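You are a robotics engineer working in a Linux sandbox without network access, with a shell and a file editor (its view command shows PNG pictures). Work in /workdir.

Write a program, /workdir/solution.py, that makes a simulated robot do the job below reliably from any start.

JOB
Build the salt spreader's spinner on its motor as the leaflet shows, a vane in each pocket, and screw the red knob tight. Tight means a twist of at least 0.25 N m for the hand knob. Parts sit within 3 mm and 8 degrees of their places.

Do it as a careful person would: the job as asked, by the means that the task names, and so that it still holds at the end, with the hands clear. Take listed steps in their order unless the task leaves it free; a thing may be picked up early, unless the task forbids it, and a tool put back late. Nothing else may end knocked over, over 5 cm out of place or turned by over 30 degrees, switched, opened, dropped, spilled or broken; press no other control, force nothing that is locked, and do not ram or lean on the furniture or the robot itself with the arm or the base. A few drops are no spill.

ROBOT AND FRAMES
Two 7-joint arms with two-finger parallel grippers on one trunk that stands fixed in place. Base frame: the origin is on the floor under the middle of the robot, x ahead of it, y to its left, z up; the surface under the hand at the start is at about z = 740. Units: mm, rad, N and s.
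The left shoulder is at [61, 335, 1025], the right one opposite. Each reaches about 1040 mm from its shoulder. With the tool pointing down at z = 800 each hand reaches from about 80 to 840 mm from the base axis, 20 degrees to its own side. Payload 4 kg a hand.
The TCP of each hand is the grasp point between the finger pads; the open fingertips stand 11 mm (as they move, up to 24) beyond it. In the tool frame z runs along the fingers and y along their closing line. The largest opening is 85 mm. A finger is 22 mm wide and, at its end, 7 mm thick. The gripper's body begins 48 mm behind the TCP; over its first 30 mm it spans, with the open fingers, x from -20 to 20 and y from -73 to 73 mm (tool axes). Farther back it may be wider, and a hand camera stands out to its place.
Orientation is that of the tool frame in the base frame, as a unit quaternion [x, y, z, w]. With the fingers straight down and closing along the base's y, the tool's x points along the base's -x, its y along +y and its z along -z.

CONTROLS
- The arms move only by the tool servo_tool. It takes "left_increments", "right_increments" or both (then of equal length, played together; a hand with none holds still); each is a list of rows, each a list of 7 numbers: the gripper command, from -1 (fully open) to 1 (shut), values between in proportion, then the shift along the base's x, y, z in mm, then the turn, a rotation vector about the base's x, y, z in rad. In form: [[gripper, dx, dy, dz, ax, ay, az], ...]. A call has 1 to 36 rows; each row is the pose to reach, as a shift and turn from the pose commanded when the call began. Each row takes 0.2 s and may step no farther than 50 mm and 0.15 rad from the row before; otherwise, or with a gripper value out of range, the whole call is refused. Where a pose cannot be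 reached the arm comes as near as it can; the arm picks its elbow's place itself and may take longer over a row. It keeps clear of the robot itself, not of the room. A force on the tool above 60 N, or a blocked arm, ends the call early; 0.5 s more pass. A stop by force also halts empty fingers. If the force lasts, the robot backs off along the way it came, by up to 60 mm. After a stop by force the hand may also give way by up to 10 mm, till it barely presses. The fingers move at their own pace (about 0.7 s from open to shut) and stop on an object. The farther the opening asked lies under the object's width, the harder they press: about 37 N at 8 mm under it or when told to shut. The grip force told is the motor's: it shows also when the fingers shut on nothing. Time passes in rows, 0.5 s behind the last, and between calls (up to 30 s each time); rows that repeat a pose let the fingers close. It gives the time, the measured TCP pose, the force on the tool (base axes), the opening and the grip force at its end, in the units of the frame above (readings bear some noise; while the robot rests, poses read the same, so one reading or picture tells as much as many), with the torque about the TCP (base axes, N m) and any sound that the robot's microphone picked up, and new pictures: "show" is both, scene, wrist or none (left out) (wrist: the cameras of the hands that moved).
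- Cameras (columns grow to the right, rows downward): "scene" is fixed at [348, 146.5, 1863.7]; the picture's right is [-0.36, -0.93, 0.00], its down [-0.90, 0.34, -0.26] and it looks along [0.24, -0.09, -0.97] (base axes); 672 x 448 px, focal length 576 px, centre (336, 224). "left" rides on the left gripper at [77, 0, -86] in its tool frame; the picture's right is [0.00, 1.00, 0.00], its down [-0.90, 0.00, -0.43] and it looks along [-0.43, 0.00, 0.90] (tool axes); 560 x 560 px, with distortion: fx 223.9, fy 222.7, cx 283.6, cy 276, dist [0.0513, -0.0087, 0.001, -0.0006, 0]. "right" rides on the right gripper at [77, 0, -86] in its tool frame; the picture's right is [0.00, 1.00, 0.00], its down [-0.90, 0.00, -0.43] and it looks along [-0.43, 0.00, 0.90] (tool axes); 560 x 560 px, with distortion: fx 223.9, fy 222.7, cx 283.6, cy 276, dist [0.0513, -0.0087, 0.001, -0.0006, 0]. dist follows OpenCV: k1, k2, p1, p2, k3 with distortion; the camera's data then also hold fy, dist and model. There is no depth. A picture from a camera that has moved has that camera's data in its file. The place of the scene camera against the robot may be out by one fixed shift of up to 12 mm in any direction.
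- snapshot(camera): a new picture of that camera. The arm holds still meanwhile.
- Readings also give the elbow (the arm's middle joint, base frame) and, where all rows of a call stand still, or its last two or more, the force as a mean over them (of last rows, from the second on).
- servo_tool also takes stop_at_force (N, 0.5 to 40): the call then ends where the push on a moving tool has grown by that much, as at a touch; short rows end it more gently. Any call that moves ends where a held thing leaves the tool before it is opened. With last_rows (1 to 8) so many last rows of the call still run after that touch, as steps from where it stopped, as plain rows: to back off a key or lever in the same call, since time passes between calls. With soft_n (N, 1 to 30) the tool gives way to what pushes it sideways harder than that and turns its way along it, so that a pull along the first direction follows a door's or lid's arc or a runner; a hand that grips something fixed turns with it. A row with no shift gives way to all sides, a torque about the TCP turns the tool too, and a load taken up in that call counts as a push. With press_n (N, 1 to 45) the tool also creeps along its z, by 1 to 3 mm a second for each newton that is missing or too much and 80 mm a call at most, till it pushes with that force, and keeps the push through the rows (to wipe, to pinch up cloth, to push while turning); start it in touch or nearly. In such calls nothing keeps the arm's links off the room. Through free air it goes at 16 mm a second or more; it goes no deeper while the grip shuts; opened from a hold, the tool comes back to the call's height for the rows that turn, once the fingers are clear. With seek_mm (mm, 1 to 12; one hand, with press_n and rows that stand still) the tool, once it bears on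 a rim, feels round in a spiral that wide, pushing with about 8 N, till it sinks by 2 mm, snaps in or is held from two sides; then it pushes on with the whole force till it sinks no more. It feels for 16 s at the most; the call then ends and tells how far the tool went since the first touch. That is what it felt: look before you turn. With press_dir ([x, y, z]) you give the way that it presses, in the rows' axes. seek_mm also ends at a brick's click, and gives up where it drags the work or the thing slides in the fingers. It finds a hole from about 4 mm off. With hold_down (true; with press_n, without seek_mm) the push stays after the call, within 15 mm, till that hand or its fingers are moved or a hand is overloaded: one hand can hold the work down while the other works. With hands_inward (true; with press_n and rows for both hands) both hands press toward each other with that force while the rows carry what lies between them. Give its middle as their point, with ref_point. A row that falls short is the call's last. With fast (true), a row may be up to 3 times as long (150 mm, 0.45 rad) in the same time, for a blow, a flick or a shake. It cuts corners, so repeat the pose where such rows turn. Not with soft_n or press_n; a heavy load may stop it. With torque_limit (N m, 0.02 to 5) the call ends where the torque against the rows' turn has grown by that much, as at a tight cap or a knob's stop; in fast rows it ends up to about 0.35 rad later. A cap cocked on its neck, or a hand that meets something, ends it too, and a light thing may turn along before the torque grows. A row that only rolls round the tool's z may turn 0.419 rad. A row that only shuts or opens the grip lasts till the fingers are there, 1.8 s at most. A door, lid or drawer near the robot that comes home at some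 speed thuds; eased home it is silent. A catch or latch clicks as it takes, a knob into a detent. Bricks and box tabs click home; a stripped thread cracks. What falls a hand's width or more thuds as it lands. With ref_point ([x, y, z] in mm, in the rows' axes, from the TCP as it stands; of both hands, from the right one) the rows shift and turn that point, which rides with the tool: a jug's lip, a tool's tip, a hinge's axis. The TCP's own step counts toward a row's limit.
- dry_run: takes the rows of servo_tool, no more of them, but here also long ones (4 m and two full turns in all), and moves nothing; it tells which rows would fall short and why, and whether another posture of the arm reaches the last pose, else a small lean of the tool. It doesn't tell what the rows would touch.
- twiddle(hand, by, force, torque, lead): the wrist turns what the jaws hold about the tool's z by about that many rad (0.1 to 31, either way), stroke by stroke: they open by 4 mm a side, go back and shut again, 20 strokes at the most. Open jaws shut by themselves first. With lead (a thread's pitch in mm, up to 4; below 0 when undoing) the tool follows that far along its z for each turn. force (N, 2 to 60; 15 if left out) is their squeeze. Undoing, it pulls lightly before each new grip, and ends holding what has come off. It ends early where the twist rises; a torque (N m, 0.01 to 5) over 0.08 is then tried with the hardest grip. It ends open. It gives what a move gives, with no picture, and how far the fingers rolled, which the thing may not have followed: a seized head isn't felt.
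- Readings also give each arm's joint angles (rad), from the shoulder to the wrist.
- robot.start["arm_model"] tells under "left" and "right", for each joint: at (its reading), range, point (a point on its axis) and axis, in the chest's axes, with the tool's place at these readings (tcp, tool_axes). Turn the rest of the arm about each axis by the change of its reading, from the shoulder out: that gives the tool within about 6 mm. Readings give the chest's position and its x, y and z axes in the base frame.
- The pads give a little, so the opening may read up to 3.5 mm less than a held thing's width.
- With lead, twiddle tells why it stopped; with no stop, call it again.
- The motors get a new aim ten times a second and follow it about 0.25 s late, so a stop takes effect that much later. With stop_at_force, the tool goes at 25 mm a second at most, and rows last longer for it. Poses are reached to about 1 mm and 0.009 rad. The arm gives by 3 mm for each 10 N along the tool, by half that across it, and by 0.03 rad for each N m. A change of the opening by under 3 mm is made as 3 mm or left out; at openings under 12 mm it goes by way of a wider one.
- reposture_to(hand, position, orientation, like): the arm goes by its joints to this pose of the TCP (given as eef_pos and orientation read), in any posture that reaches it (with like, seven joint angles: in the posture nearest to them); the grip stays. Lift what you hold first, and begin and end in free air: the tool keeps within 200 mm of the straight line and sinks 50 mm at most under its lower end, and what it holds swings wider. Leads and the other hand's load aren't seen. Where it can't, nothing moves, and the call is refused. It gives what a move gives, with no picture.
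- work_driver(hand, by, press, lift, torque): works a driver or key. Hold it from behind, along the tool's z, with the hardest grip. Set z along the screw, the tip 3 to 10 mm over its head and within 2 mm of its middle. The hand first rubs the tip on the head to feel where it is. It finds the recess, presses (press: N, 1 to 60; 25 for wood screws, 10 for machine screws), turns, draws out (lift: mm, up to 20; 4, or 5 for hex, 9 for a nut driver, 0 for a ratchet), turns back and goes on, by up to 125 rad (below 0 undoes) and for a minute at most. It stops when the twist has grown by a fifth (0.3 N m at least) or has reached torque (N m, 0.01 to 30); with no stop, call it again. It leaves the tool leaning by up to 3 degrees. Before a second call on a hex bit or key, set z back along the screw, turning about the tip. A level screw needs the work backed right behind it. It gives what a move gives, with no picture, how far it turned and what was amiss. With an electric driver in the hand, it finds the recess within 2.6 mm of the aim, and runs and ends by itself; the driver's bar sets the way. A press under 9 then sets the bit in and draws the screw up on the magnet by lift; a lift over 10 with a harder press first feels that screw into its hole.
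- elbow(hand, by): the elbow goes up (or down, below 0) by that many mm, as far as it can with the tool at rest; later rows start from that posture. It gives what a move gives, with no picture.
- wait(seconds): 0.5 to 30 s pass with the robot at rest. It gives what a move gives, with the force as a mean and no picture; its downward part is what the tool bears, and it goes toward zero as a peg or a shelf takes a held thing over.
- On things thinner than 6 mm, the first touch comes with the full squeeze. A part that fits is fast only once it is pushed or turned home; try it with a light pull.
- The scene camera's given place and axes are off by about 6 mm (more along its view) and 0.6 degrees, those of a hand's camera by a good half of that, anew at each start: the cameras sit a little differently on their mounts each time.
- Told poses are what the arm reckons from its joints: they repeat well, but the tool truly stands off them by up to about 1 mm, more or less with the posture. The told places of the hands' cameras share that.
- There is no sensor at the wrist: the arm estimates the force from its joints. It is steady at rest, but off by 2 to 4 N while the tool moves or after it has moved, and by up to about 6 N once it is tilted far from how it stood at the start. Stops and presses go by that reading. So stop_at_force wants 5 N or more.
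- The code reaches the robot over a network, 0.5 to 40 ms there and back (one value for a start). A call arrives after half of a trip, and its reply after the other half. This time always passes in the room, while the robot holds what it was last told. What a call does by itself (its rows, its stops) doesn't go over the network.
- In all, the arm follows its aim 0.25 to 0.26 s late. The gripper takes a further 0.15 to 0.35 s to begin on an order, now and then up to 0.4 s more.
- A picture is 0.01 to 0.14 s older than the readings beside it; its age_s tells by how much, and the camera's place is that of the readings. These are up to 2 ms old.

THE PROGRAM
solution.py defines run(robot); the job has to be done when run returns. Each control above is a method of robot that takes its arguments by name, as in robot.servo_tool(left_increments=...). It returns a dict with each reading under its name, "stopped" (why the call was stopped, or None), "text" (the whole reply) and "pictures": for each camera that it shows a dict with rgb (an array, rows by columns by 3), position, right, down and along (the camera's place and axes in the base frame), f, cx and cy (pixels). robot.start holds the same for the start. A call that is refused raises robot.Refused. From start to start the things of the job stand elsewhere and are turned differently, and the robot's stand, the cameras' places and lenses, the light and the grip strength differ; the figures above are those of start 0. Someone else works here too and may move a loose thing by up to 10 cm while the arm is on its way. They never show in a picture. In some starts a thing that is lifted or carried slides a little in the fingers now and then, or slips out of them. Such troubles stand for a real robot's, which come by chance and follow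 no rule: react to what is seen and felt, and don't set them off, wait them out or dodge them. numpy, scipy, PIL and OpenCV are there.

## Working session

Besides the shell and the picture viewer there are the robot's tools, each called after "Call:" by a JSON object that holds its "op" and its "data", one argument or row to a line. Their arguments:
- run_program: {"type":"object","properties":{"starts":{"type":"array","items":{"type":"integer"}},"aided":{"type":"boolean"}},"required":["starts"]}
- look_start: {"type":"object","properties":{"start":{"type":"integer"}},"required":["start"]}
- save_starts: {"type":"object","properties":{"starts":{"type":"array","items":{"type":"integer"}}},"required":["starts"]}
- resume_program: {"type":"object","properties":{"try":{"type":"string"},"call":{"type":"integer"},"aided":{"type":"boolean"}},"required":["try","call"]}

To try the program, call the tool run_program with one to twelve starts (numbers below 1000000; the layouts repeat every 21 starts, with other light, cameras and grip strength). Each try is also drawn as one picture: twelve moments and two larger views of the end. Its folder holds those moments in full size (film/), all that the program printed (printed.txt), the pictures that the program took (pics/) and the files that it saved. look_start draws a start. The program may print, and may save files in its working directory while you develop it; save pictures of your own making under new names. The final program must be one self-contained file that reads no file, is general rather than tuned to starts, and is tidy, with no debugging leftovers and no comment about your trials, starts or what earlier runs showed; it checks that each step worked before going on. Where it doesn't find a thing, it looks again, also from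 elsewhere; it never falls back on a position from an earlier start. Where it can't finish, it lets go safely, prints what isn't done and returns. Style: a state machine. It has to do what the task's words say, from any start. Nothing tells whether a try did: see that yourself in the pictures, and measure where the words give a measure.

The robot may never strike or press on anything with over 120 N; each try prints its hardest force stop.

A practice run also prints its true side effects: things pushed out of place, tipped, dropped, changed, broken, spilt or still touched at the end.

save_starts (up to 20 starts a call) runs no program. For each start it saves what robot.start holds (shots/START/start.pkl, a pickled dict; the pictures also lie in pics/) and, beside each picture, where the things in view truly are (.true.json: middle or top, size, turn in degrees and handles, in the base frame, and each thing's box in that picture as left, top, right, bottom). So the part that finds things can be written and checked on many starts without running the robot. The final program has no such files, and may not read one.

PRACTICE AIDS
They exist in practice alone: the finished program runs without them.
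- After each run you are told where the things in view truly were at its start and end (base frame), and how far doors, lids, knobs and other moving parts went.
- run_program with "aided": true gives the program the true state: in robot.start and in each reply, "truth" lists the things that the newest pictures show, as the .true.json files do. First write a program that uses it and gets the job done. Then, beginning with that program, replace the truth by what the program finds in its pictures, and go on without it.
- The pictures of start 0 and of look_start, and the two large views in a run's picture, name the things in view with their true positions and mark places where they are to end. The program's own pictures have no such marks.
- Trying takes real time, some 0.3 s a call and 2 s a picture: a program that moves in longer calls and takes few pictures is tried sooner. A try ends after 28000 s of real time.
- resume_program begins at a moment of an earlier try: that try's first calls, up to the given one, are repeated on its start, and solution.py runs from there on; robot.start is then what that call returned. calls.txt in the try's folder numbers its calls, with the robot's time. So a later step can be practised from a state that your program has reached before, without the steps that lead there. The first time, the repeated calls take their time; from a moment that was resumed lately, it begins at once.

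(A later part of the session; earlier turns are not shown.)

```bash
cd /workdir; cat src/c_finding.py src/c_search.py src/d_hand.py
```

```text
# ---------------------------------------------------------------- finding things

BENCH_X, BENCH_Y, CELL = (280.0, 1000.0), (-620.0, 620.0), 2.0

# The height and the radii of the circles by which each round thing is noticed.
CIRCLES = {"motor": (35.5, 40.8), "disc": (9, 99.5), "hub": (20, 26, 8), "seal": (10, 21, 10.7), "knob": (28, 19.8),
           "cone": (15, 28), "washer": (8, 17, 10.5), "agitator": (18, 16, 8)}


def has_colour(kind, colours):
    """Which of these colours, given as shares of the table's, can belong to that kind of thing."""
    red, green, blue = np.moveaxis(colours, -1, 0)
    bright = colours.max(axis=-1)
    grey = bright < 1.3 * colours.min(axis=-1) + 0.05
    return {"vane": grey & (bright < 0.5),
            "motor": grey & (bright < 0.75),
            "agitator": grey & (bright > 0.25),
            "washer": grey & (bright > 0.55),
            "hub": grey & (bright > 0.45),
            "cone": blue > 1.35 * green + 0.03,
            "seal": (red > 1.5 * green + 0.03) & (green < 1.6 * blue + 0.03),
            "knob": (red > 1.6 * green + 0.03) & (green < 1.6 * blue + 0.03),
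            "disc": (red > 1.3 * green + 0.03) & (green > 1.5 * blue)}[kind]


def shown_share(view, thing, others):
    """The share of the thing that nothing hides in this view."""
    points = thing.pose.out(thing.shape.core[::1 + len(thing.shape.core) // 80])
    shown = view.framed(points) & ~view.behind_hand(points)
    for other in others:
        if other is not thing:
            shown &= ~hides(other, points, unit(view.camera.t - points))
    return shown.mean(), points[shown]


def believable(view, thing, others=(), least_shown=0.6, leeway=0.0):
    """Whether both the edges and the colour in the picture bear out the fitted thing."""
    share, points = shown_share(view, thing, others)
    if share < least_shown or thing.score + leeway < (0.58 if thing.kind in ("vane", "agitator") else 0.7):
        return False
    if thing.kind in ("seal", "knob") and thing.on_table:
        middle = view.colours(view.project(thing.pose.out([[0, 0, 0.7 * thing.shape.height]])))[0]
        if has_colour("seal", middle / view.white) != (thing.kind == "knob"):
            return False
    return has_colour(thing.kind, view.colours(view.project(points)) / view.white).mean() > 0.6


def circle_seeds(view, kind, level, count=4):
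    """The places on this level at which the picture, seen in plan, best shows the thing's circle."""
    height, radius = CIRCLES[kind][:2]
    xs, ys = np.arange(*BENCH_X, CELL), np.arange(*BENCH_Y, CELL)
    points = np.dstack([*np.meshgrid(xs, ys), np.full((len(ys), len(xs)), level + height)])
    plan = view.colours(view.project(points))
    gx, gy = cv2.Sobel(plan, cv2.CV_32F, 1, 0) / 8, cv2.Sobel(plan, cv2.CV_32F, 0, 1) / 8
    doubled = np.dstack([(gx * gx - gy * gy).sum(2), (2 * gx * gy).sum(2)])
    doubled *= (view.framed(points) / ((gx * gx + gy * gy).sum(2) + 30.0))[..., None]
    reach = int(radius / CELL) + 3
    dx, dy = np.meshgrid(*[np.arange(-reach, reach + 1) * CELL] * 2)

    def band(middle):
        weights = np.exp(-0.5 * ((np.hypot(dx, dy) - middle) / 1.3) ** 2)
        return weights / weights.sum()

    bands, angle = np.mean([band(r) for r in CIRCLES[kind][1:]], axis=0), 2 * np.arctan2(dy, dx)
    merit = sum(cv2.filter2D(doubled[..., i], -1, bands * wave(angle)) for i, wave in enumerate((np.cos, np.sin)))
    merit *= cv2.filter2D(has_colour(kind, plan / view.white).astype(np.float32), -1, band(radius - 4)) > 0.55
    peaks = np.argwhere((merit > 0.3) & (merit == cv2.dilate(merit, np.ones((11, 11)))))
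    peaks = sorted(peaks, key=lambda peak: -merit[tuple(peak)])[:count]
    return [(xs[column], ys[row]) for row, column in peaks]


def patches(view, kind, height, areas):
    """The middle and the long direction, at that height, of each patch with the thing's colour."""
    mask = has_colour(kind, view.image / view.white).astype(np.uint8)
    count, labels, stats, _ = cv2.connectedComponentsWithStats(cv2.morphologyEx(mask, cv2.MORPH_OPEN, np.ones((2, 2))))
    for label in range(1, count):
        if not 25 < stats[label, cv2.CC_STAT_AREA] < 20000:
            continue
        points = view.on_level(np.argwhere(labels == label)[:, ::-1], height)
        if not on_bench(points.mean(axis=0)):
            continue
        spreads, axes = np.linalg.eigh(np.cov(points[:, :2].T))
        if areas[0] < 12 * np.sqrt(abs(spreads.prod())) < areas[1]:
            yield points.mean(axis=0), np.arctan2(axes[1, 1], axes[0, 1])


def on_bench(point):
    return BENCH_X[0] < point[0] < BENCH_X[1] and BENCH_Y[0] < point[1] < BENCH_Y[1]


def find(view, kind, others=(), level=TABLE_Z):
    """The upright things of that kind that the picture shows on this level, apart from the known others."""
    shape = SHAPES[kind]
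    if kind == "vane":
        seeds = [(*middle[:2], yaw + np.linspace(-0.36, 0.36, 7), 9)
                 for middle, yaw in patches(view, kind, level + 14, (400, 4500))]
    else:
        yaws = np.arange(0, shape.period, 0.09 if kind == "disc" else 0.17) if shape.period else [0.0]
        seeds = [(x, y, yaws, 3) for x, y in circle_seeds(view, kind, level, 1 if kind in ("disc", "motor") else 4)]
    found = []
    for x, y, yaws, span in seeds:
        thing = Thing(kind, upright(x, y, level))
        if not any(overlaps(thing, other) for other in (*others, *found)):
            refine([view], place_roughly(view, thing, span, yaws, others), ON_TABLE, others)
            if believable(view, thing, others) and (kind != "motor" or face_motor(view, thing)):
                thing.pose.t[2] = level
                found.append(thing)
    return found


def overlaps(thing, other):
    middle = thing.pose.out([[0, 0, thing.shape.height / 2]])
    return other.shape.distance(other.pose.into(middle))[0] < 3


def face_motor(view, motor):
    """Turns the motor so that its can lies where the picture shows one. False if it shows none."""
    can = np.c_[np.linspace(60, 110, 12), np.zeros(12), np.full(12, 35.0)]
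    poses = [Pose(motor.pose.t, rot_z(turn) @ motor.pose.R) for turn in (0, PI)]
    dark = [has_colour("vane", view.colours(view.project(pose.out(can))) / view.white).mean() for pose in poses]
    motor.pose = poses[int(np.argmax(dark))]
    return max(dark) > 0.7 > min(dark)


def find_leaflet(view):
    """The leaflet, noticed by its round drawing of the spinner, or None."""
    found = []
    for middle, _ in patches(view, "disc", TABLE_Z + ROUND_DRAWING[2], (150, 9000)):
        best = (0.0, None)
        for yaw in np.arange(-0.5, 0.51, 0.04):
            pose = Pose(middle - rot_z(yaw) @ ROUND_DRAWING, rot_z(yaw))
            best = max(best, sweep(Outline(view, SHAPES["leaflet"].edges), pose, 24, 1.5), key=lambda fit: fit[0])
        found.append(best)
    merit, pose = max(found, key=lambda fit: fit[0], default=(0.0, None))
    if pose is None:
        return None
    leaflet = refine([view], Thing("leaflet", pose), ON_TABLE, reaches=(4, 3, 3, 2, 2))
    return leaflet if leaflet.score > 0.73 else None


def sight_on_seat(views, part, seat, others):
    """Measures a part that was let go at its seat, where it may also have caught higher up."""
    level = rot_z(seat.yaw)
    start = Pose(seat.t, rot_z(seat.yaw if part.kind != "knob" else part.pose.yaw))
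    if part.kind == "vane":
        spread = np.array([2, 1, 3, 0.01, 0.08, 0.02])
        guesses = [start @ Pose((0, 0, z), rot([0, tip, 0])) for z, tip in ((0, 0), (3, 0.09), (3, -0.09), (6, 0))]
    else:
        spread = np.array([1, 1, 4, 0.02, 0.02, 0.05])
        turns = np.arange(0, PI / 3, 0.17) if part.kind == "knob" else [0]
        guesses = [start @ upright(0, 0, z, turn) for z in (0, 5, part.pose.t[2] - seat.t[2]) for turn in turns]
    fits = [refine(views, Thing(part.kind, guess), spread, others, axes=level) for guess in guesses]
    best = max(fits, key=lambda fit: fit.score)
    part.pose, part.score = best.pose, best.score


# ---------------------------------------------------------------- searching for a fallen part

GREYS = ("motor", "vane", "hub", "agitator", "washer")
ANYHOW = np.array([6, 6, 6, 0.3, 0.3, 0.3])


class Clue:
    """What one picture says of the points at which a lost part may be: 1 for, -1 against, 0 if it can't tell."""

    def __init__(self, view, kind, known):
        self.view = view
        colours = view.image / view.white
        like = colours.max(axis=2) < 0.45 if kind == "vane" else has_colour(kind, colours)
        if kind in GREYS:
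            around = cv2.medianBlur(view.rgb, 71).astype(np.float32)
            like &= np.abs(view.image - around).max(axis=2) > (0.2 if kind == "vane" else 0.05) * around.max(axis=2)
        self.votes = np.where(like, 1, -1).astype(np.int8)
        self.disc, self.disc_top = np.zeros_like(like), -np.inf
        for thing in known:
            covered = self.covered(thing)
            if thing.kind == "disc":
                self.disc, self.disc_top = covered, thing.pose.t[2] + DISC_FACE - POCKET_DEPTH
            else:
                alike = thing.kind == "leaflet" or (thing.kind in GREYS) == (kind in GREYS)
                self.votes[covered & (alike | ~like)] = 0
        rows, columns = like.shape
        pixels = lattice(np.arange(4, rows, 8), np.arange(4, columns, 8))[:, ::-1]
        hand = view.behind_hand(view.camera.t + 200 * view.rays(pixels)).reshape(rows // 8, -1).astype(np.uint8)
        self.votes[cv2.resize(cv2.dilate(hand, np.ones((3, 3))), (columns, rows)) > 0] = 0

    def covered(self, thing):
        """The pixels that a known thing takes up, with a rim round them."""
        view, mask = self.view, np.zeros(self.votes.shape, np.uint8)
        points = thing.pose.out(thing.shape.filling)
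        points = points[view.framed(points, 0)]
        if len(points):
            mask[tuple(view.project(points).astype(int).T[::-1])] = 1
            size = 2.4 * thing.shape.grain * view.focal[0] / np.linalg.norm(points - view.camera.t, axis=1).min()
            mask = cv2.dilate(mask, np.ones((2 * int(size / 2) + 3,) * 2))
        return mask > 0

    def at(self, points):
        pixels = self.view.project(points)
        inside = ((pixels > 0) & (pixels < self.votes.shape[::-1])).all(axis=1)
        index = tuple((pixels * inside[:, None]).astype(int).T[::-1])
        return self.votes[index] * (inside & ~(self.disc[index] & (points[:, 2] < self.disc_top)))


def verdict(clues, points):
    """How much the pictures together speak for each point: near 1 only if several do and none is against."""
    votes = np.array([clue.at(points) for clue in clues])
    for_it, against = (votes > 0).sum(axis=0), (votes < 0).sum(axis=0)
    return (for_it - 2.0 * against) / (for_it + 2.0 * against + 1)


def traces(clues, kind, known, point, count=2):
    """The likeliest places of the lost part round the point, on the bench or on the spinner."""
    axes = np.arange(250, BENCH_X[1], 5.0), np.arange(*BENCH_Y, 5.0), TABLE_Z + np.arange(5, 190, 5.0)
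    cells = lattice(*axes)
    motor = next(thing for thing in known if thing.kind == "motor")
    possible = (cells[:, 2] < TABLE_Z + 55) | (np.hypot(*(cells - motor.pose.t)[:, :2].T) < 125)
    possible &= np.hypot(*(cells - point)[:, :2].T) < 230
    likely = np.zeros(len(cells), np.float32)
    likely[possible] = np.maximum(verdict(clues, cells[possible]) - 0.5, 0)
    for thing in known:
        likely[likely > 0] *= thing.shape.distance(thing.pose.into(cells[likely > 0])) > 0
    reach = SHAPES[kind].radius
    likely = ndimage.gaussian_filter(likely.reshape([len(axis) for axis in axes]), reach / 10, mode="constant").ravel()
    places = []
    while len(places) < count and likely.max() > 1e-3:
        places.append(cells[likely.argmax()])
        likely[np.linalg.norm(cells - places[-1], axis=1) < 2.2 * reach] = 0
    return places


def suspects(views, kind, known, point):
    """Places worth a close look: where the part seems to lie level, and where its colour shows round the point."""
    levels = [TABLE_Z] + [thing.pose.t[2] + DISC_FACE for thing in known if thing.kind == "disc"]
    level = [thing for view in views for z in levels for thing in find(view, kind, known, z)]
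    if kind != "vane":
        motor = next(thing for thing in known if thing.kind == "motor")
        level += [Thing(kind, motor.pose @ upright(0, 0, z)) for z in np.arange(45, STUD_TOP, 7)]
    for thing in level:
        refine(views, thing, np.array([3, 3, 5, 0.05, 0.05, 0.1]), known, (4, 3, 2, 1.5))
    level = [thing for thing in level if thing.score > 0.55 and misfit(thing, known) < 5.8]
    level = [thing.middle for thing in sorted(level, key=lambda thing: -thing.score)]
    return level + traces([Clue(view, kind, known) for view in views], kind, known, point)


def misfit(thing, known):
    """How far the thing would be sunk into the table or the known things, or else would float over them."""
    body = thing.pose.out(thing.shape.filling)
    gaps = [other.shape.distance(other.pose.into(body)).min() for other in known]
    return abs(min(body[:, 2].min() - TABLE_Z, *gaps))


def attitudes(shape):
    """Axes for all the ways in which the shape can lie, about a third of a radian apart."""
    spins = np.arange(0, shape.period - 0.1, PI / 10) if shape.period else [0.0]
    for tilt in np.arange(0, 6 if shape.two_faced else 11) * PI / 10:
        for bearing in np.linspace(0, 2 * PI, max(round(20 * np.sin(tilt)), 1), endpoint=False):
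            yield from (rot_z(bearing) @ rot([0, tilt, 0]) @ rot_z(spin) for spin in spins)


def rough_poses(clues, kind, place, count=20):
    """Poses near the place, well apart, in which the part best fills the room that the pictures leave for it."""
    shape = SHAPES[kind]
    step, span = shape.radius / 10, np.arange(-24, 25)
    room = verdict(clues, place + step * lattice(span, span, span)).reshape((len(span),) * 3)
    body = shape.filling[::1 + len(shape.filling) // 90] - UP * shape.height / 2
    shifts = lattice(*[np.arange(-8, 9, 2)] * 3)
    strides = np.array([len(span) ** 2, len(span), 1])
    fits = []
    for axes in attitudes(shape):
        cells = (np.rint(body @ axes.T / step).astype(int) + 24) @ strides
        merits = room.ravel()[(shifts @ strides)[:, None] + cells].mean(axis=1)
        fits.append((merits.max(), Pose(place + step * shifts[merits.argmax()] - axes[:, 2] * shape.height / 2, axes)))
    poses, telling = [], 0 if kind == "vane" else 2
    for _, pose in sorted(fits, key=lambda fit: -fit[0]):
        alike = [min(pose.R[:, 2] @ other.R[:, 2], abs(pose.R[:, telling] @ other.R[:, telling])) for other in poses]
        if len(poses) < count and max(alike, default=0) < 0.9:
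            poses.append(pose)
    return poses


def sweep_in_space(views, thing, span, known):
    """Shifts the thing by up to span mm in any direction, to where its edges best fit all the pictures."""
    shifts = lattice(*[np.linspace(-span, span, 2 * int(min(span / 1.5, 10)) + 1)] * 3)
    merits = np.zeros(len(shifts))
    for view in views:
        outline = Outline.of(view, thing, known)
        outline.edges = outline.edges[::1 + len(outline.edges) // 50]
        if len(outline.edges) >= 12:
            pixels, normals = outline.drawn(thing.pose)
            rates = view.jacobian(thing.pose.out(outline.edges[:, :3]))
            strength = view.edge_strength(pixels + np.tensordot(shifts, rates, (1, 1)), normals[None])
            merits += (strength / (strength + 4.0)).mean(axis=1)
    thing.pose = thing.pose.shifted(shifts[merits.argmax()])
    return merits.max()


def level_poses(kind, place):
    """The poses, centred on the place, in which the part can rest on a level face."""
    shape = SHAPES[kind]
    rests = ((0, PI), (1.62, 2 * PI), (PI, PI)) if kind == "vane" else ((0, shape.period or 0.1),)
    turns = [rot_z(yaw) @ rot([roll, 0, 0]) for roll, period in rests for yaw in np.arange(0, period, PI / 16)]
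    return [Pose(place - axes[:, 2] * shape.height / 2, axes) for axes in turns]


def find_anyhow(views, kind, known, place):
    """The part near that place, in whatever way it lies, or None."""
    shape, clues = SHAPES[kind], [Clue(view, kind, known) for view in views]

    def likeliest(poses, span, count):
        things = [Thing(kind, pose) for pose in poses]
        return sorted(things, key=lambda thing: -sweep_in_space(views, thing, span, known))[:count]

    def merit(thing):
        refine(views, thing, ANYHOW, known, (6, 4, 3, 3, 2, 2, 1.5, 1.5))
        if shape.two_faced and thing.pose.tilt > PI / 2:
            thing.pose = thing.pose @ Pose(UP * shape.height, rot([PI, 0, 0]))
        colour = verdict(clues, thing.pose.out(shape.filling)).mean()
        shown = sum(shown_share(view, thing, known)[0] > 0.3 for view in views)
        if shown < 2 or colour < -0.3 or misfit(thing, known) > 5.8:
            thing.score = 0.0
        return thing.score + 0.3 * colour

    trials = likeliest(rough_poses(clues, kind, place), 0.2 * shape.radius, 8)
    trials += likeliest(level_poses(kind, place), 18, 5 if kind == "vane" else 2)
    best = max(trials, key=merit)
    return best if best.score > (0.53 if kind in ("vane", "agitator") else 0.65) else None


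# ---------------------------------------------------------------- the hands

MAX_GAP = 85.0
WRIST_BACK = 309.5      # from the TCP back to the wrist's middle
SHOULDERS = {"left": np.array([60.0, 333.0, 1025.0]), "right": np.array([60.0, -333.0, 1025.0])}
EASY_JOINTS = {"left": [0.1, 0.35, -0.55, 1.35, 0.2, 1.5, 2.5], "right": [-0.5, 0.3, -1.1, 1.4, 0.27, 1.6, 2.5]}
THREAD_PITCH, KNOB_TORQUE = 1.25, 0.5


class Setback(Exception):
    """A step did not go as planned and has to be thought over."""


class Stance:
    """Where a hand is to be: the TCP, the camera side's heading (not wrapped) and the fingers' lean."""

    def __init__(self, t, heading, lean):
        self.t, self.heading, self.lean = np.array(t, float), heading, lean

    @property
    def pose(self):
        return Pose(self.t, tool_axes(self.heading, self.lean))

    def shifted(self, by):
        return Stance(self.t + by, self.heading, self.lean)

    def raised(self, by):
        return self.shifted(UP * by)

    def at_height(self, z):
        return self.raised(z - self.t[2])

    def straightened(self):
        return Stance(self.t, self.heading, 0.1)

    def toward(self, other, share):
        return Stance(self.t + share * (other.t - self.t), self.heading + share * (other.heading - self.heading),
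                      self.lean + share * (other.lean - self.lean))


def looking_at(point, distance, heading, lean):
    """The stance from which the hand's camera looks straight at the point."""
    return Stance(np.asarray(point) - tool_axes(heading, lean) @ CAMERA.out([0, 0, distance]), heading, lean)


def in_steps(stances, pace):
    """The way from the first stance through the others, cut into steps of at most pace mm."""
    way = []
    for last, stance in zip(stances, stances[1:]):
        turn = np.hypot(stance.heading - last.heading, stance.lean - last.lean)
        count = int(np.ceil(max(np.linalg.norm(stance.t - last.t) / pace, turn / 0.125) - 0.01))
        way += [last.toward(stance, (i + 1) / count) for i in range(count)] + [stance] * (count > 0)
    return way or stances[-1:]


class Hand:
    """One arm with its gripper and camera."""

    def __init__(self, robot, side):
        self.robot, self.side = robot, side
        self.sign = 1 if side == "right" else -1
        self.heading = self.sign * PI
        self.grip = -1.0
        self.mount = np.zeros(6)
        self.motor = None       # the motor's pose as this arm reckons it
        self.fell_short = False
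        self.read(robot.start)

    def read(self, reply):
        side = self.side
        self.pose = Pose(reply[side + "_eef_pos"], Rotation.from_quat(reply[side + "_orientation"]).as_matrix())
        self.aim = self.pose
        self.gap = float(reply[side + "_finger_gap"])
        self.squeeze = float(reply[side + "_grasp_force"])
        self.torque = float(reply[side + "_wrist_torque"][2])
        self.joints = np.array(reply[side + "_joint angles"], float)
        closing = self.pose.R[:, 1]
        self.heading += wrap(np.arctan2(closing[0], -closing[1]) - self.heading)
        return reply

    @property
    def stance(self):
        return Stance(self.pose.t, self.heading, float(np.arctan2(self.pose.R[2, 0], -self.pose.R[2, 2])))

    def wrist(self, stance):
        """The way from the shoulder to the wrist in that stance."""
        return stance.t - WRIST_BACK * stance.pose.R[:, 2] - SHOULDERS[self.side]

    def stretch(self, stance):
        """How far the wrist is from the shoulder in that stance, and how much it has to bend."""
        wrist = self.wrist(stance)
        reach = np.linalg.norm(wrist)
        return reach, np.arccos(wrist @ stance.pose.R[:, 2] / reach) - np.arccos(min(reach / 735, 1))

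    def can_pass(self, stance):
        reach, bend = self.stretch(stance)
        return 290 < reach < 733 and bend < 1.92

    def strain(self, stance):
        """How awkward that stance is for the arm; infinite if it is out of reach."""
        (reach, bend), turn = self.stretch(stance), self.sign * stance.heading
        from_trunk = flat_distance(self.wrist(stance) + SHOULDERS[self.side], (0, 0))
        if not (320 < reach < 730 and bend < 1.85 and -2.0 < turn < 3.4 and from_trunk > 230):
            return np.inf
        cramps = np.array([(reach - 685) / 15, (400 - reach) / 30, min((0.4 - bend) / 0.2, 2)])
        return (np.maximum(cramps, 0) ** 2).sum() + 0.25 * (turn - 0.8) ** 2

    def send(self, poses, **options):
        """Plays these poses as rows. Returns why the call was stopped, or None."""
        steps = np.array([[*pose.t - self.aim.t, *rot_vector(pose.R @ self.aim.R.T)] for pose in poses])
        lead_in = np.linspace(0, steps[0], int(np.linalg.norm(steps[0, 3:]) / 0.14) + 2)[1:-1]
        rows = [[self.grip, *step] for step in np.vstack([lead_in, steps]).tolist()]
        reply = self.read(self.robot.servo_tool(**{self.side + "_increments": rows}, **options))
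        if not reply["stopped"] and "press_n" not in options and not self.off(poses[-1], 6):
            self.aim = poses[-1]
        return reply["stopped"]

    def move(self, *stances, pace=40.0, **options):
        """Moves through the stances. Returns why it was stopped, or None."""
        way = in_steps([self.stance, *stances], pace)
        while way:
            turned = np.abs([stance.heading - self.heading for stance in way[:32]])
            count = int(np.argmax(np.append(turned, PI) > 2.8))
            stopped = self.send([stance.pose for stance in way[:count]], **options)
            if stopped or self.off(way[count - 1].pose, 8):
                return stopped
            way = way[count:]
        return None

    def go(self, *stances, **options):
        """Moves through free air and makes sure that the hand arrives."""
        stopped = self.move(*stances, **options)
        if not stopped and self.off(stances[-1].pose, 1.7) and not self.off(stances[-1].pose, 12):
            self.aim = self.pose        # pressing leaves the arm's aim off its place
            stopped = self.move(stances[-1], **options)
        if stopped or self.off(stances[-1].pose, 5):
            self.fell_short = not stopped
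            raise Setback(f"the {self.side} hand did not get through: {stopped or 'out of reach'}")

    def off(self, pose, by):
        """Whether the tool is further from the pose than so many mm, or hundredths of a radian."""
        error = self.pose.inverse() @ pose
        return max(np.linalg.norm(error.t), 100 * np.linalg.norm(rot_vector(error.R))) > by

    def feel_in(self, width):
        """Presses down lightly and feels round for the hole."""
        return self.send([self.aim] * 3, press_n=9, press_dir=[0, 0, -1], seek_mm=width)

    def scrape(self, by, **options):
        """Presses down lightly while the hand slides that way."""
        poses = [stance.pose for stance in in_steps([self.stance, self.stance.shifted(by)], 1.0)]
        return self.send(poses, press_n=7, press_dir=[0, 0, -1], **options)

    def twiddle(self, way):
        """Turns a knob down (1) or up (-1) its thread for some strokes. Returns why that was stopped, or None."""
        reply = self.robot.twiddle(hand=self.side, by=31 * way, lead=THREAD_PITCH * way, force=25,
                                   torque=KNOB_TORQUE if way > 0 else 1.5)
        self.heading += self.sign * (reply[self.side + "_joint angles"][6] - self.joints[6])
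        self.read(reply)
        self.grip = 1 - 2 * self.gap / MAX_GAP if self.squeeze < 2 else 1.0
        return reply["stopped"]

    def finds_tight(self):
        """Grips the knob and turns it a little further. True if it bears the full twist."""
        self.set_gap(0)
        slack = self.torque
        stopped = self.move(Stance(self.pose.t, self.heading - 0.2, 0), torque_limit=KNOB_TORQUE)
        return self.squeeze > 2 and ("torque" in (stopped or "") or abs(self.torque - slack) > 0.35)

    def set_gap(self, gap):
        grip = float(np.clip(1 - 2 * gap / MAX_GAP, -1, 1))
        if grip != self.grip:
            self.grip = grip
            self.send([self.aim] * 2)

    @property
    def wound_up(self):
        """Whether the arm has got into a posture that does not reach the whole bench."""
        return self.fell_short or abs(self.joints[0] - EASY_JOINTS[self.side][0]) > 2.0 or self.joints[5] < -0.3

    def unwind(self, stance):
        """Goes to that stance by the joints, in the easy posture."""
        self.fell_short = False
        reply = self.robot.reposture_to(hand=self.side, position=stance.t.tolist(), like=EASY_JOINTS[self.side],
                                        orientation=Rotation.from_matrix(stance.pose.R).as_quat().tolist())
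        self.heading = stance.heading
        self.read(reply)

    def look(self):
        picture = self.robot.snapshot(camera=self.side)["pictures"][self.side]
        return View(picture, self.pose.t, self.gap, self.mount)
```

```bash
cd /workdir; cat src/e_planning.py
```

```text
# ---------------------------------------------------------------- the bench

COUNTS = {"disc": 1, "cone": 1, "knob": 1, "seal": 1, "washer": 1, "agitator": 1, "hub": 1, "vane": 4}
FARTHEST_SIGHT = 520.0


class Bench:
    """What is known of the things on the bench."""

    def __init__(self):
        self.motor = self.leaflet = None
        self.loose, self.built = [], {}

    def things(self, but=None):
        every = (self.motor, self.leaflet, *self.built.values(), *self.loose)
        return [thing for thing in every if thing not in (None, but)]

    def sure(self):
        return [thing for thing in self.things() if not thing.doubted]

    def ready(self, kind):
        return [thing for thing in self.loose if thing.kind == kind and not thing.doubted]

    def missing(self):
        """The kinds of which fewer parts are known than the job has."""
        known = [thing.kind for thing in self.sure()]
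        return [kind for kind, count in COUNTS.items() if known.count(kind) < count]

    def notice(self, view, wanted=None, but=None):
        """Checks the loose parts against the picture, and looks in it for the missing kinds, but for one."""
        for thing in list(self.loose):
            self.check(view, thing, self.things(thing), thing is wanted)
        for kind in self.missing():
            for thing in find(view, kind, self.sure()) if kind != but else ():
                thing.seen_from = np.linalg.norm(thing.pose.t - view.camera.t)
                if thing.seen_from < FARTHEST_SIGHT:
                    self.add(thing)

    def check(self, view, thing, others, wanted):
        """Measures a known part anew, or doubts it if the picture should show it and does not."""
        distance = np.linalg.norm(thing.pose.t - view.camera.t)
        share = shown_share(view, thing, others)[0]
        if not wanted and (distance > FARTHEST_SIGHT or share < 0.6 or not thing.on_table):
            return
        seen = place_roughly(view, Thing(thing.kind, thing.pose), 9, others=others)
        refine([view], seen, ON_TABLE, others, (4, 3, 2, 2, 1.5, 1.5))
        if believable(view, seen, others, 0.3, 0.08 if wanted else 0.0):
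            if distance < thing.seen_from + 60 or flat_distance(seen.pose.t, thing.pose.t) > 4:
                thing.pose = Pose([*seen.pose.t[:2], thing.pose.t[2]], seen.pose.R)
                thing.score, thing.seen_from = seen.score, distance
            thing.doubted = False
        elif wanted or share > 0.85:
            thing.doubted = True

    def add(self, thing):
        """Takes a newly found part for the doubted one that it overlaps, or else for the nearest of its kind."""
        self.loose = [old for old in self.loose if not overlaps(thing, old)]
        if thing.kind not in self.missing() or sum(t.kind == thing.kind for t in self.things()) >= COUNTS[thing.kind]:
            doubted = [old for old in self.loose if old.doubted and old.kind == thing.kind]
            if doubted:
                self.loose.remove(min(doubted, key=lambda old: flat_distance(old.pose.t, thing.pose.t)))
        self.loose.append(thing)


# ---------------------------------------------------------------- planning

def clearance(poses, balls, obstacles):
    """The least room between the obstacles and the balls that ride on these poses."""
    centres = np.concatenate([pose.out(balls[:, :3]) for pose in poses])
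    radii = np.tile(balls[:, 3], len(poses))
    if (centres[:, 2] - radii).min() < TABLE_Z + 0.5:
        return -10.0
    least = 60.0
    for thing in obstacles:
        local = thing.pose.into(centres)
        near = np.linalg.norm(local, axis=1) - radii < np.hypot(thing.shape.radius, thing.shape.height) + least
        if near.any():
            least = min(least, (thing.shape.distance(local[near]) - radii[near]).min())
    return least


def load_balls(kind, held):
    """Balls in the tool frame that outline a held part."""
    points = np.vstack([SHAPES[kind].all_edges[::3, :3], SHAPES[kind].core])
    return np.c_[held.out(points), np.ones(len(points))]


def within_reach(hand, stance):
    """The stance, drawn toward the shoulder as far as the arm needs."""
    wrist = hand.wrist(stance)
    allowed = np.sqrt(max(722 ** 2 - wrist[2] ** 2, 1.0))
    return stance.shifted(np.append(wrist[:2], 0) * min(allowed / np.hypot(*wrist[:2]) - 1, 0))


def ways(start, goal, axis):
    """Ways from start to goal that rise in one place, cross over and sink in another."""
    def outward(end):
        away = np.append(unit(end.t[:2] - axis[:2]), 0)
        return [end.shifted(away * by) for by in (0, 35, 70, 110)]

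    risers = outward(start) + [start.toward(goal, share) for share in np.arange(0.1, 0.95, 0.1)]
    yield [goal]
    for z in np.unique(np.maximum(TABLE_Z + np.array([0, 130, 200, 260, 330]), max(start.t[2], goal.t[2]))):
        for riser, sinker in itertools.product(risers, outward(goal)):
            yield [riser.at_height(start.t[2]), riser.at_height(z), sinker.at_height(z), sinker, goal]
        around = start.toward(goal, 0.5).shifted([-150, 0, 0])
        yield [start.at_height(z), around.at_height(z), goal.at_height(z), goal]
        yield [start.at_height(z).straightened(), goal.at_height(z).straightened(), goal]


def route(hand, goal, balls, obstacles, axis, loaded=False):
    """The stances by which the hand gets to the goal, clear of the obstacles. A load is kept low."""
    start = hand.stance

    def length(way):
        points = np.array([stance.t for stance in (start, *way)])
        heights = (points[1:, 2] + points[:-1, 2]) / 2 - TABLE_Z
        return np.linalg.norm(np.diff(points, axis=0), axis=1) @ (heights if loaded else np.ones(len(way)))

    wanted = min(18.0, *(clearance([end.pose], balls, obstacles) - 1 for end in (start, goal)))
    options = [[within_reach(hand, stance) for stance in way[:-1]] + [goal] for way in ways(start, goal, axis)]
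    best = (min(wanted, 1.0), None)
    for way in sorted(options, key=length):
        steps = in_steps([start, *way], 15.0)
        if all(map(hand.can_pass, steps[2:])):
            room = clearance([step.pose for step in steps], balls, obstacles)
            if room >= wanted:
                return way
            best = max(best, (room, way), key=lambda option: option[0])
    if best[1] is None:
        raise Setback(f"no clear way for the {hand.side} hand")
    return best[1]


class Grip:
    """How a kind of part that stands on the table is taken, so that it can be fitted."""

    def __init__(self, width, band, leans, turn=0.0, every=None):
        self.width = width          # between the pads
        self.band = band            # the heights on the part that the pads may cover
        self.leans = leans          # the best one first
        self.turn, self.every = turn, every     # headings against the part's yaw; any if every is None

    def stance(self, thing, heading, lean):
        """The stance in which the pads cover the band, their lower corner at its foot."""
        low, high = self.band
        middle, slope = (high - low) / 2, np.tan(max(lean, 1e-3))
        ahead = (min(middle / slope, 2 * PAD_HALF / np.cos(lean) - middle * slope) - middle * slope) / 2
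        corner = thing.pose.t + UP * low - ahead * np.array([np.cos(heading), np.sin(heading), 0])
        return Stance(corner - tool_axes(heading, lean) @ [-PAD_HALF, 0, fingertip(self.width)], heading, lean)


GRIPS = {"seal": Grip(42, (2, 10), (0.58, 0.5)),
         "hub": Grip(52, (2.5, 20), (0.58, 0.5)),
         "disc": Grip(35.6, (11.5, 24), (0.47, 0.55)),
         "vane": Grip(11.4, (11, 28), (0.2, 0.35, 0.5, 0.05), every=PI),
         "cone": Grip(58, (4, 15.5), (0.4, 0.3, 0.5)),
         "agitator": Grip(32, (6, 18), (0.5, 0.35, 0.62), turn=PI / 4, every=PI / 2),
         "washer": Grip(34, (1.8, 8), (0.5, 0.35, 0.62)),
         "knob": Grip(38, (10, 28), (0.0,), every=PI / 3)}
# Where a part can be pinched however it lies: the width, the height on its axis, the pads' bearing (any if None).
PINCHES = {"seal": [(42, 6, None)], "hub": [(52, 10, None)], "disc": [(35.6, 19, None)], "cone": [(58, 9, None)],
           "vane": [(11.4, 19, PI / 2), (47.4, 19, 0.0)], "agitator": [(32, 9, PI / 4), (32, 9, -PI / 4)],
           "washer": [(34, 5, None)], "knob": [(39, 23, None)]}
PINCH_LEANS = (-0.7, -0.35, 0.0, 0.3, 0.6, 0.9, 1.2)
CONE_ON_FLANK = 2.2     # the tilt at which the cone lies still on its side
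SLACK = 13.0            # how much wider than the part the fingers open
HOVER = 55.0            # how high over a grasp the hand stops to look


class Plan:
    """How a hand takes a part: its stance, the width between its pads and the way in which it lifts."""

    def __init__(self, hand, part, pick, width, cost, away=UP * HOVER, push=None):
        self.hand, self.part, self.pick, self.width, self.cost, self.away = hand, part, pick, width, cost, away
        self.push = push            # the way in which it shoves the part, if it can't take it
        self.seen = part.pose       # the pose for which the stance was made
        self.spot = None            # a free spot on the table, if the part is not to go to its seat yet

    @property
    def held(self):
        return self.pick.pose.inverse() @ self.seen

    def follow(self):
        """Moves the stance with the part, which has been seen anew."""
        pose, pick = self.part.pose, self.pick
        turn = rot_vector(pose.R @ self.seen.R.T)[2]
        self.pick = Stance(pose.t + rot_z(turn) @ (pick.t - self.seen.t), pick.heading + turn, pick.lean)
        self.seen = pose


def headings(first, step):
    return [heading for heading in first + step * np.arange(-int(7 / step), int(7 / step) + 1) if abs(heading) < 3.4]


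def upright_lean(held):
    """The lean of the fingers at which the held part is upright."""
    return float(np.arctan2(held.R[0, 2], -held.R[2, 2]))


def grips(hand, part):
    """The ways to take a standing part for fitting."""
    grip = GRIPS[part.kind]
    turns = headings(part.pose.yaw + grip.turn, grip.every) if grip.every else headings(0.0, PI / 12)
    for (rank, lean), heading in itertools.product(enumerate(grip.leans), turns):
        yield Plan(hand, part, grip.stance(part, heading, lean), grip.width, 1.5 * rank)


def on_shaft(part, motor):
    return flat_distance(part.middle, motor.t) < 8


def pinches(hand, part):
    """The ways to take a part however it lies. The pads close level and across its axis, so a lean can right it."""
    threaded = on_shaft(part, hand.motor)
    for width, height, bearing in PINCHES[part.kind]:
        across = np.cross(part.pose.R[:, 2], UP) if bearing is None else part.pose.R @ rot_z(bearing)[:, 0]
        if abs(across[2]) > 0.35:
            continue
        turns = headings(np.arctan2(across[0], -across[1]), PI if np.linalg.norm(across) > 0.15 else PI / 8)
        leans = (0.0,) if threaded and part.kind == "knob" else PINCH_LEANS
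        for heading, lean, margin in itertools.product(turns, leans, (9, 6, 4, 2.5)):
            axes = tool_axes(heading, lean)
            on_pad = [np.sign(lean) * (margin - PAD_HALF), 0, fingertip(width) - margin]
            pick = Stance(part.pose.out([0, 0, height]) - axes @ on_pad, heading, lean)
            righting = upright_lean(pick.pose.inverse() @ part.pose)
            cost = 6 * abs(righting - np.clip(righting, PINCH_LEANS[0], PINCH_LEANS[-1]))
            cost += 1.5 * abs(lean - 0.3) + 9 / margin + 10 * abs(across[2])
            if threaded:
                yield Plan(hand, part, pick, width, cost, UP * max(TABLE_Z + STUD_TOP + 14 - part.pose.t[2], 28))
            else:
                yield Plan(hand, part, pick, width, cost)
                yield Plan(hand, part, pick, width, cost + 1, -90 * axes[:, 2])


def effort(hand, stance, away, gap, obstacles, least_room=1.0):
    """The cost of coming into that stance from further away; infinite if it can't be done."""
    strain = max(hand.strain(stance), hand.strain(stance.shifted(away)))
    if strain == np.inf:
        return strain
    shares = np.linspace(0, 1, int(np.linalg.norm(away) / 18) + 2)
    room = clearance([stance.shifted(share * away).pose for share in shares], hand_balls(gap), obstacles)
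    return strain + (max(12 - room, 0) / 4) ** 2 if room > least_room else np.inf


def pick_effort(plan, obstacles, spare=1.0):
    """The cost of taking the part that way with some room to spare. It is higher where the camera can't see it."""
    part, tool = plan.part, plan.pick.pose
    if in_hand_body(tool.into(part.pose.out(part.shape.all_edges[:, :3])), plan.width + 6, spare).any():
        return np.inf
    cost = effort(plan.hand, plan.pick, plan.away, plan.width + SLACK, obstacles, 2 * spare)
    if cost == np.inf or clearance([tool], hand_balls(plan.width), obstacles) < max(spare, -0.5):
        return np.inf
    lift = [part.pose.shifted(share * plan.away) for share in np.linspace(0.25, 1, 6)]
    apart = [other for other in obstacles if flat_distance(other.pose.t, part.middle) > 8]
    if clearance(lift, load_balls(part.kind, Pose()), apart) < spare - 3.5:
        return np.inf
    return cost + 4 * (hidden_share(tool.out(CAMERA.t) + plan.away, part, apart) > 0)


def hidden_share(eye, thing, others):
    points = thing.pose.out(thing.shape.core[::1 + len(thing.shape.core) // 12])
    hidden = [hides(other, points, unit(eye - points)) for other in others if other is not thing]
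    return np.any(hidden, axis=0).mean()


def placing(held, target, heading, period=None):
    """The stance, near that heading, which brings the held part upright to the target."""
    lean = upright_lean(held)
    if period:
        heading += wrap(target.yaw - Pose(R=tool_axes(heading, lean) @ held.R).yaw, period)
    return Stance(target.t - tool_axes(heading, lean) @ held.t, heading, lean)


def setting_down(plan, held, heading):
    """The stance in which the held part touches down on its spot, as nearly upright as the hand can hold it."""
    righting = upright_lean(held)
    lean = float(np.clip(righting, PINCH_LEANS[0], PINCH_LEANS[-1]))
    if plan.part.kind == "cone" and abs(righting - lean) > 0.85:      # it would roll back onto its tip
        lean = righting - np.sign(righting) * CONE_ON_FLANK
    axes = tool_axes(heading, lean)
    balls = np.vstack([hand_balls(plan.width) + [0, 0, 0, 1.5], load_balls(plan.part.kind, held) * [1, 1, 1, 0]])
    foot = plan.spot - axes @ held.t
    return Stance([*foot[:2], TABLE_Z - (balls[:, :3] @ axes[2] - balls[:, 3]).min()], heading, lean)


def best_release(plan, held, step, bench):
    """The cost, and the stance from which the held part best comes down on its spot or its seat."""
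    if plan.spot is None:
        seat, rise = step.place(plan.hand.motor, bench), step.rise
        period = None if step.kind == "knob" else SHAPES[step.kind].period
        options = [placing(held, seat, heading, period) for heading in headings(seat.yaw, period or PI / 4)]
    else:
        options, rise = [setting_down(plan, held, heading) for heading in headings(0.0, PI / 6)], HOVER
    costs = [effort(plan.hand, stance, UP * rise, plan.width + SLACK, bench.things(plan.part)) for stance in options]
    return min(costs), options[int(np.argmin(costs))].raised(rise)


def best_plan(plans, step, bench, failures, spot=None):
    """The cheapest of the plans that bring their part to its seat, or to the spot if there is one; or None."""
    def least_cost(plan):
        hand = plan.hand
        plan.spot = spot
        plan.cost += 4 * max(hand.sign * plan.part.pose.t[1] + 20, 0) / 100
        plan.cost += 5 * sum(side == hand.side and abs(plan.pick.heading - failed) < 0.4 for side, failed in failures)
        return plan.cost + hand.strain(plan.pick)

    best, lowest = None, np.inf
    for least, plan in sorted(((least_cost(plan), plan) for plan in plans), key=lambda pair: pair[0]):
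        if least >= lowest:
            break
        plan.cost += pick_effort(plan, bench.things(plan.part))
        if plan.cost < lowest:
            plan.cost += best_release(plan, plan.held, step, bench)[0] / 2
        if plan.cost < lowest:
            best, lowest = plan, plan.cost
    return best


def elbow_room(bench, part, spots):
    """How much room the part would have at each of these spots, up to as much as a hand needs."""
    room = np.min([thing.shape.distance(thing.pose.into(spots + 5 * UP)) for thing in bench.things(part)], axis=0)
    room = np.minimum(room, np.linalg.norm(spots - bench.motor.pose.t, axis=1) - 130)
    return np.minimum(room - part.shape.radius, 55)


def free_spot(bench, part):
    """A place near the part, well clear of the spinner and of everything else."""
    spots = lattice(np.arange(430, 621, 10.0), np.arange(-380, 381, 10.0), [TABLE_Z])
    return spots[np.argmax(6 * elbow_room(bench, part, spots) - np.linalg.norm(spots - part.pose.t, axis=1))]


def shoves(hand, part, bench, push):
    """The ways to set the shut fingers behind the part and push it so far, clear of all that is fixed."""
    fixed = [thing for thing in bench.things(part) if thing not in bench.loose]
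    foot = part.pose.out(part.shape.all_edges[:, :3])[:, 2].min()
    for heading, lean, z in itertools.product(headings(0.0, PI / 6), (0.1, 0.6, 0.9, 1.2), (3, 7)):
        axes = tool_axes(heading, lean)
        at_part = Stance([*part.middle[:2], max(foot, TABLE_Z) + z] - axes @ [-PAD_HALF, 0, fingertip(0)], heading, lean)
        if hand.strain(at_part) == np.inf:
            continue
        behind = (at_part.shifted(-back * unit(push)) for back in range(15, 130, 6))
        start = next((stance for stance in behind if clearance([stance.pose], hand_balls(0), [part]) > 3), at_part)
        for away in (UP * HOVER, -90 * axes[:, 2]):
            cost = effort(hand, start, away, 0, bench.things())
            if cost < np.inf:
                cost += effort(hand, start, push, 0, fixed) + effort(hand, start.shifted(push), away, 0, fixed)
                yield Plan(hand, part, start, 0.0, cost + lean + z / 4, away, push)


def best_shove(hands, part, bench):
    """The plan that pushes a part which can't be taken to where it has the most room; or None."""
    fixed = [thing for thing in bench.things(part) if thing not in bench.loose]
    pushes = np.array([rot_z(bearing) @ [85, 0, 0] for bearing in np.arange(12) * PI / 6])
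    ends = (part.middle + pushes) * [1, 1, 0] + TABLE_Z * UP
    merits = elbow_room(bench, part, ends) - np.maximum(np.hypot(ends[:, 0] - 560, ends[:, 1] / 1.6) - 230, 0)
    body = load_balls(part.kind, Pose())
    for push in pushes[np.argsort(-merits)]:
        if clearance([part.pose.shifted(share * push + 5 * UP) for share in (0.2, 0.45, 0.7, 1)], body, fixed) > -1:
            plans = [plan for hand in hands for plan in shoves(hand, part, bench, push) if plan.cost < np.inf]
            if plans:
                return min(plans, key=lambda plan: plan.cost)
    return None


def viewing_cost(hand, stance, thing, obstacles):
    cost = effort(hand, stance, np.zeros(3), hand.gap, obstacles)
    return cost if cost == np.inf else cost + 8 * hidden_share(stance.pose.out(CAMERA.t), thing, obstacles)


def side_view(hand, part, obstacles):
    """A stance from which the camera sees the part's flank."""
    def cost(stance):
        across = abs(np.cos(stance.heading - part.pose.yaw)) if part.kind == "vane" else 0.0
        return viewing_cost(hand, stance, part, obstacles) + 6 * across + abs(stance.heading - hand.heading)

    return min((looking_at(part.middle, distance, heading, -0.3)
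                for heading in headings(0.0, PI / 12) for distance in (190, 230)), key=cost)


def views_round(hand, point, distance, obstacles):
    """Up to four stances from which the camera sees the place round the point, from directions well apart."""
    place = Thing("hub", Pose(point - 8 * UP))
    options = [looking_at(point, distance, heading, lean)
               for heading in headings(0.0, PI / 6) for lean in (0.44, 0.1, -0.3, -0.6)]
    costs = np.array([viewing_cost(hand, stance, place, obstacles) for stance in options])
    sides = unit(np.array([stance.pose.out(CAMERA.t) for stance in options]) - point)
    chosen = []
    while len(chosen) < 4 and costs.min() < 30:
        best = int(costs.argmin())
        chosen.append(options[best])
        costs += 16 * np.exp(-np.linalg.norm(sides - sides[best], axis=1) ** 2 / 0.3)
    return sorted(chosen, key=lambda stance: stance.heading, reverse=hand.sign * hand.heading > 0.7)
```

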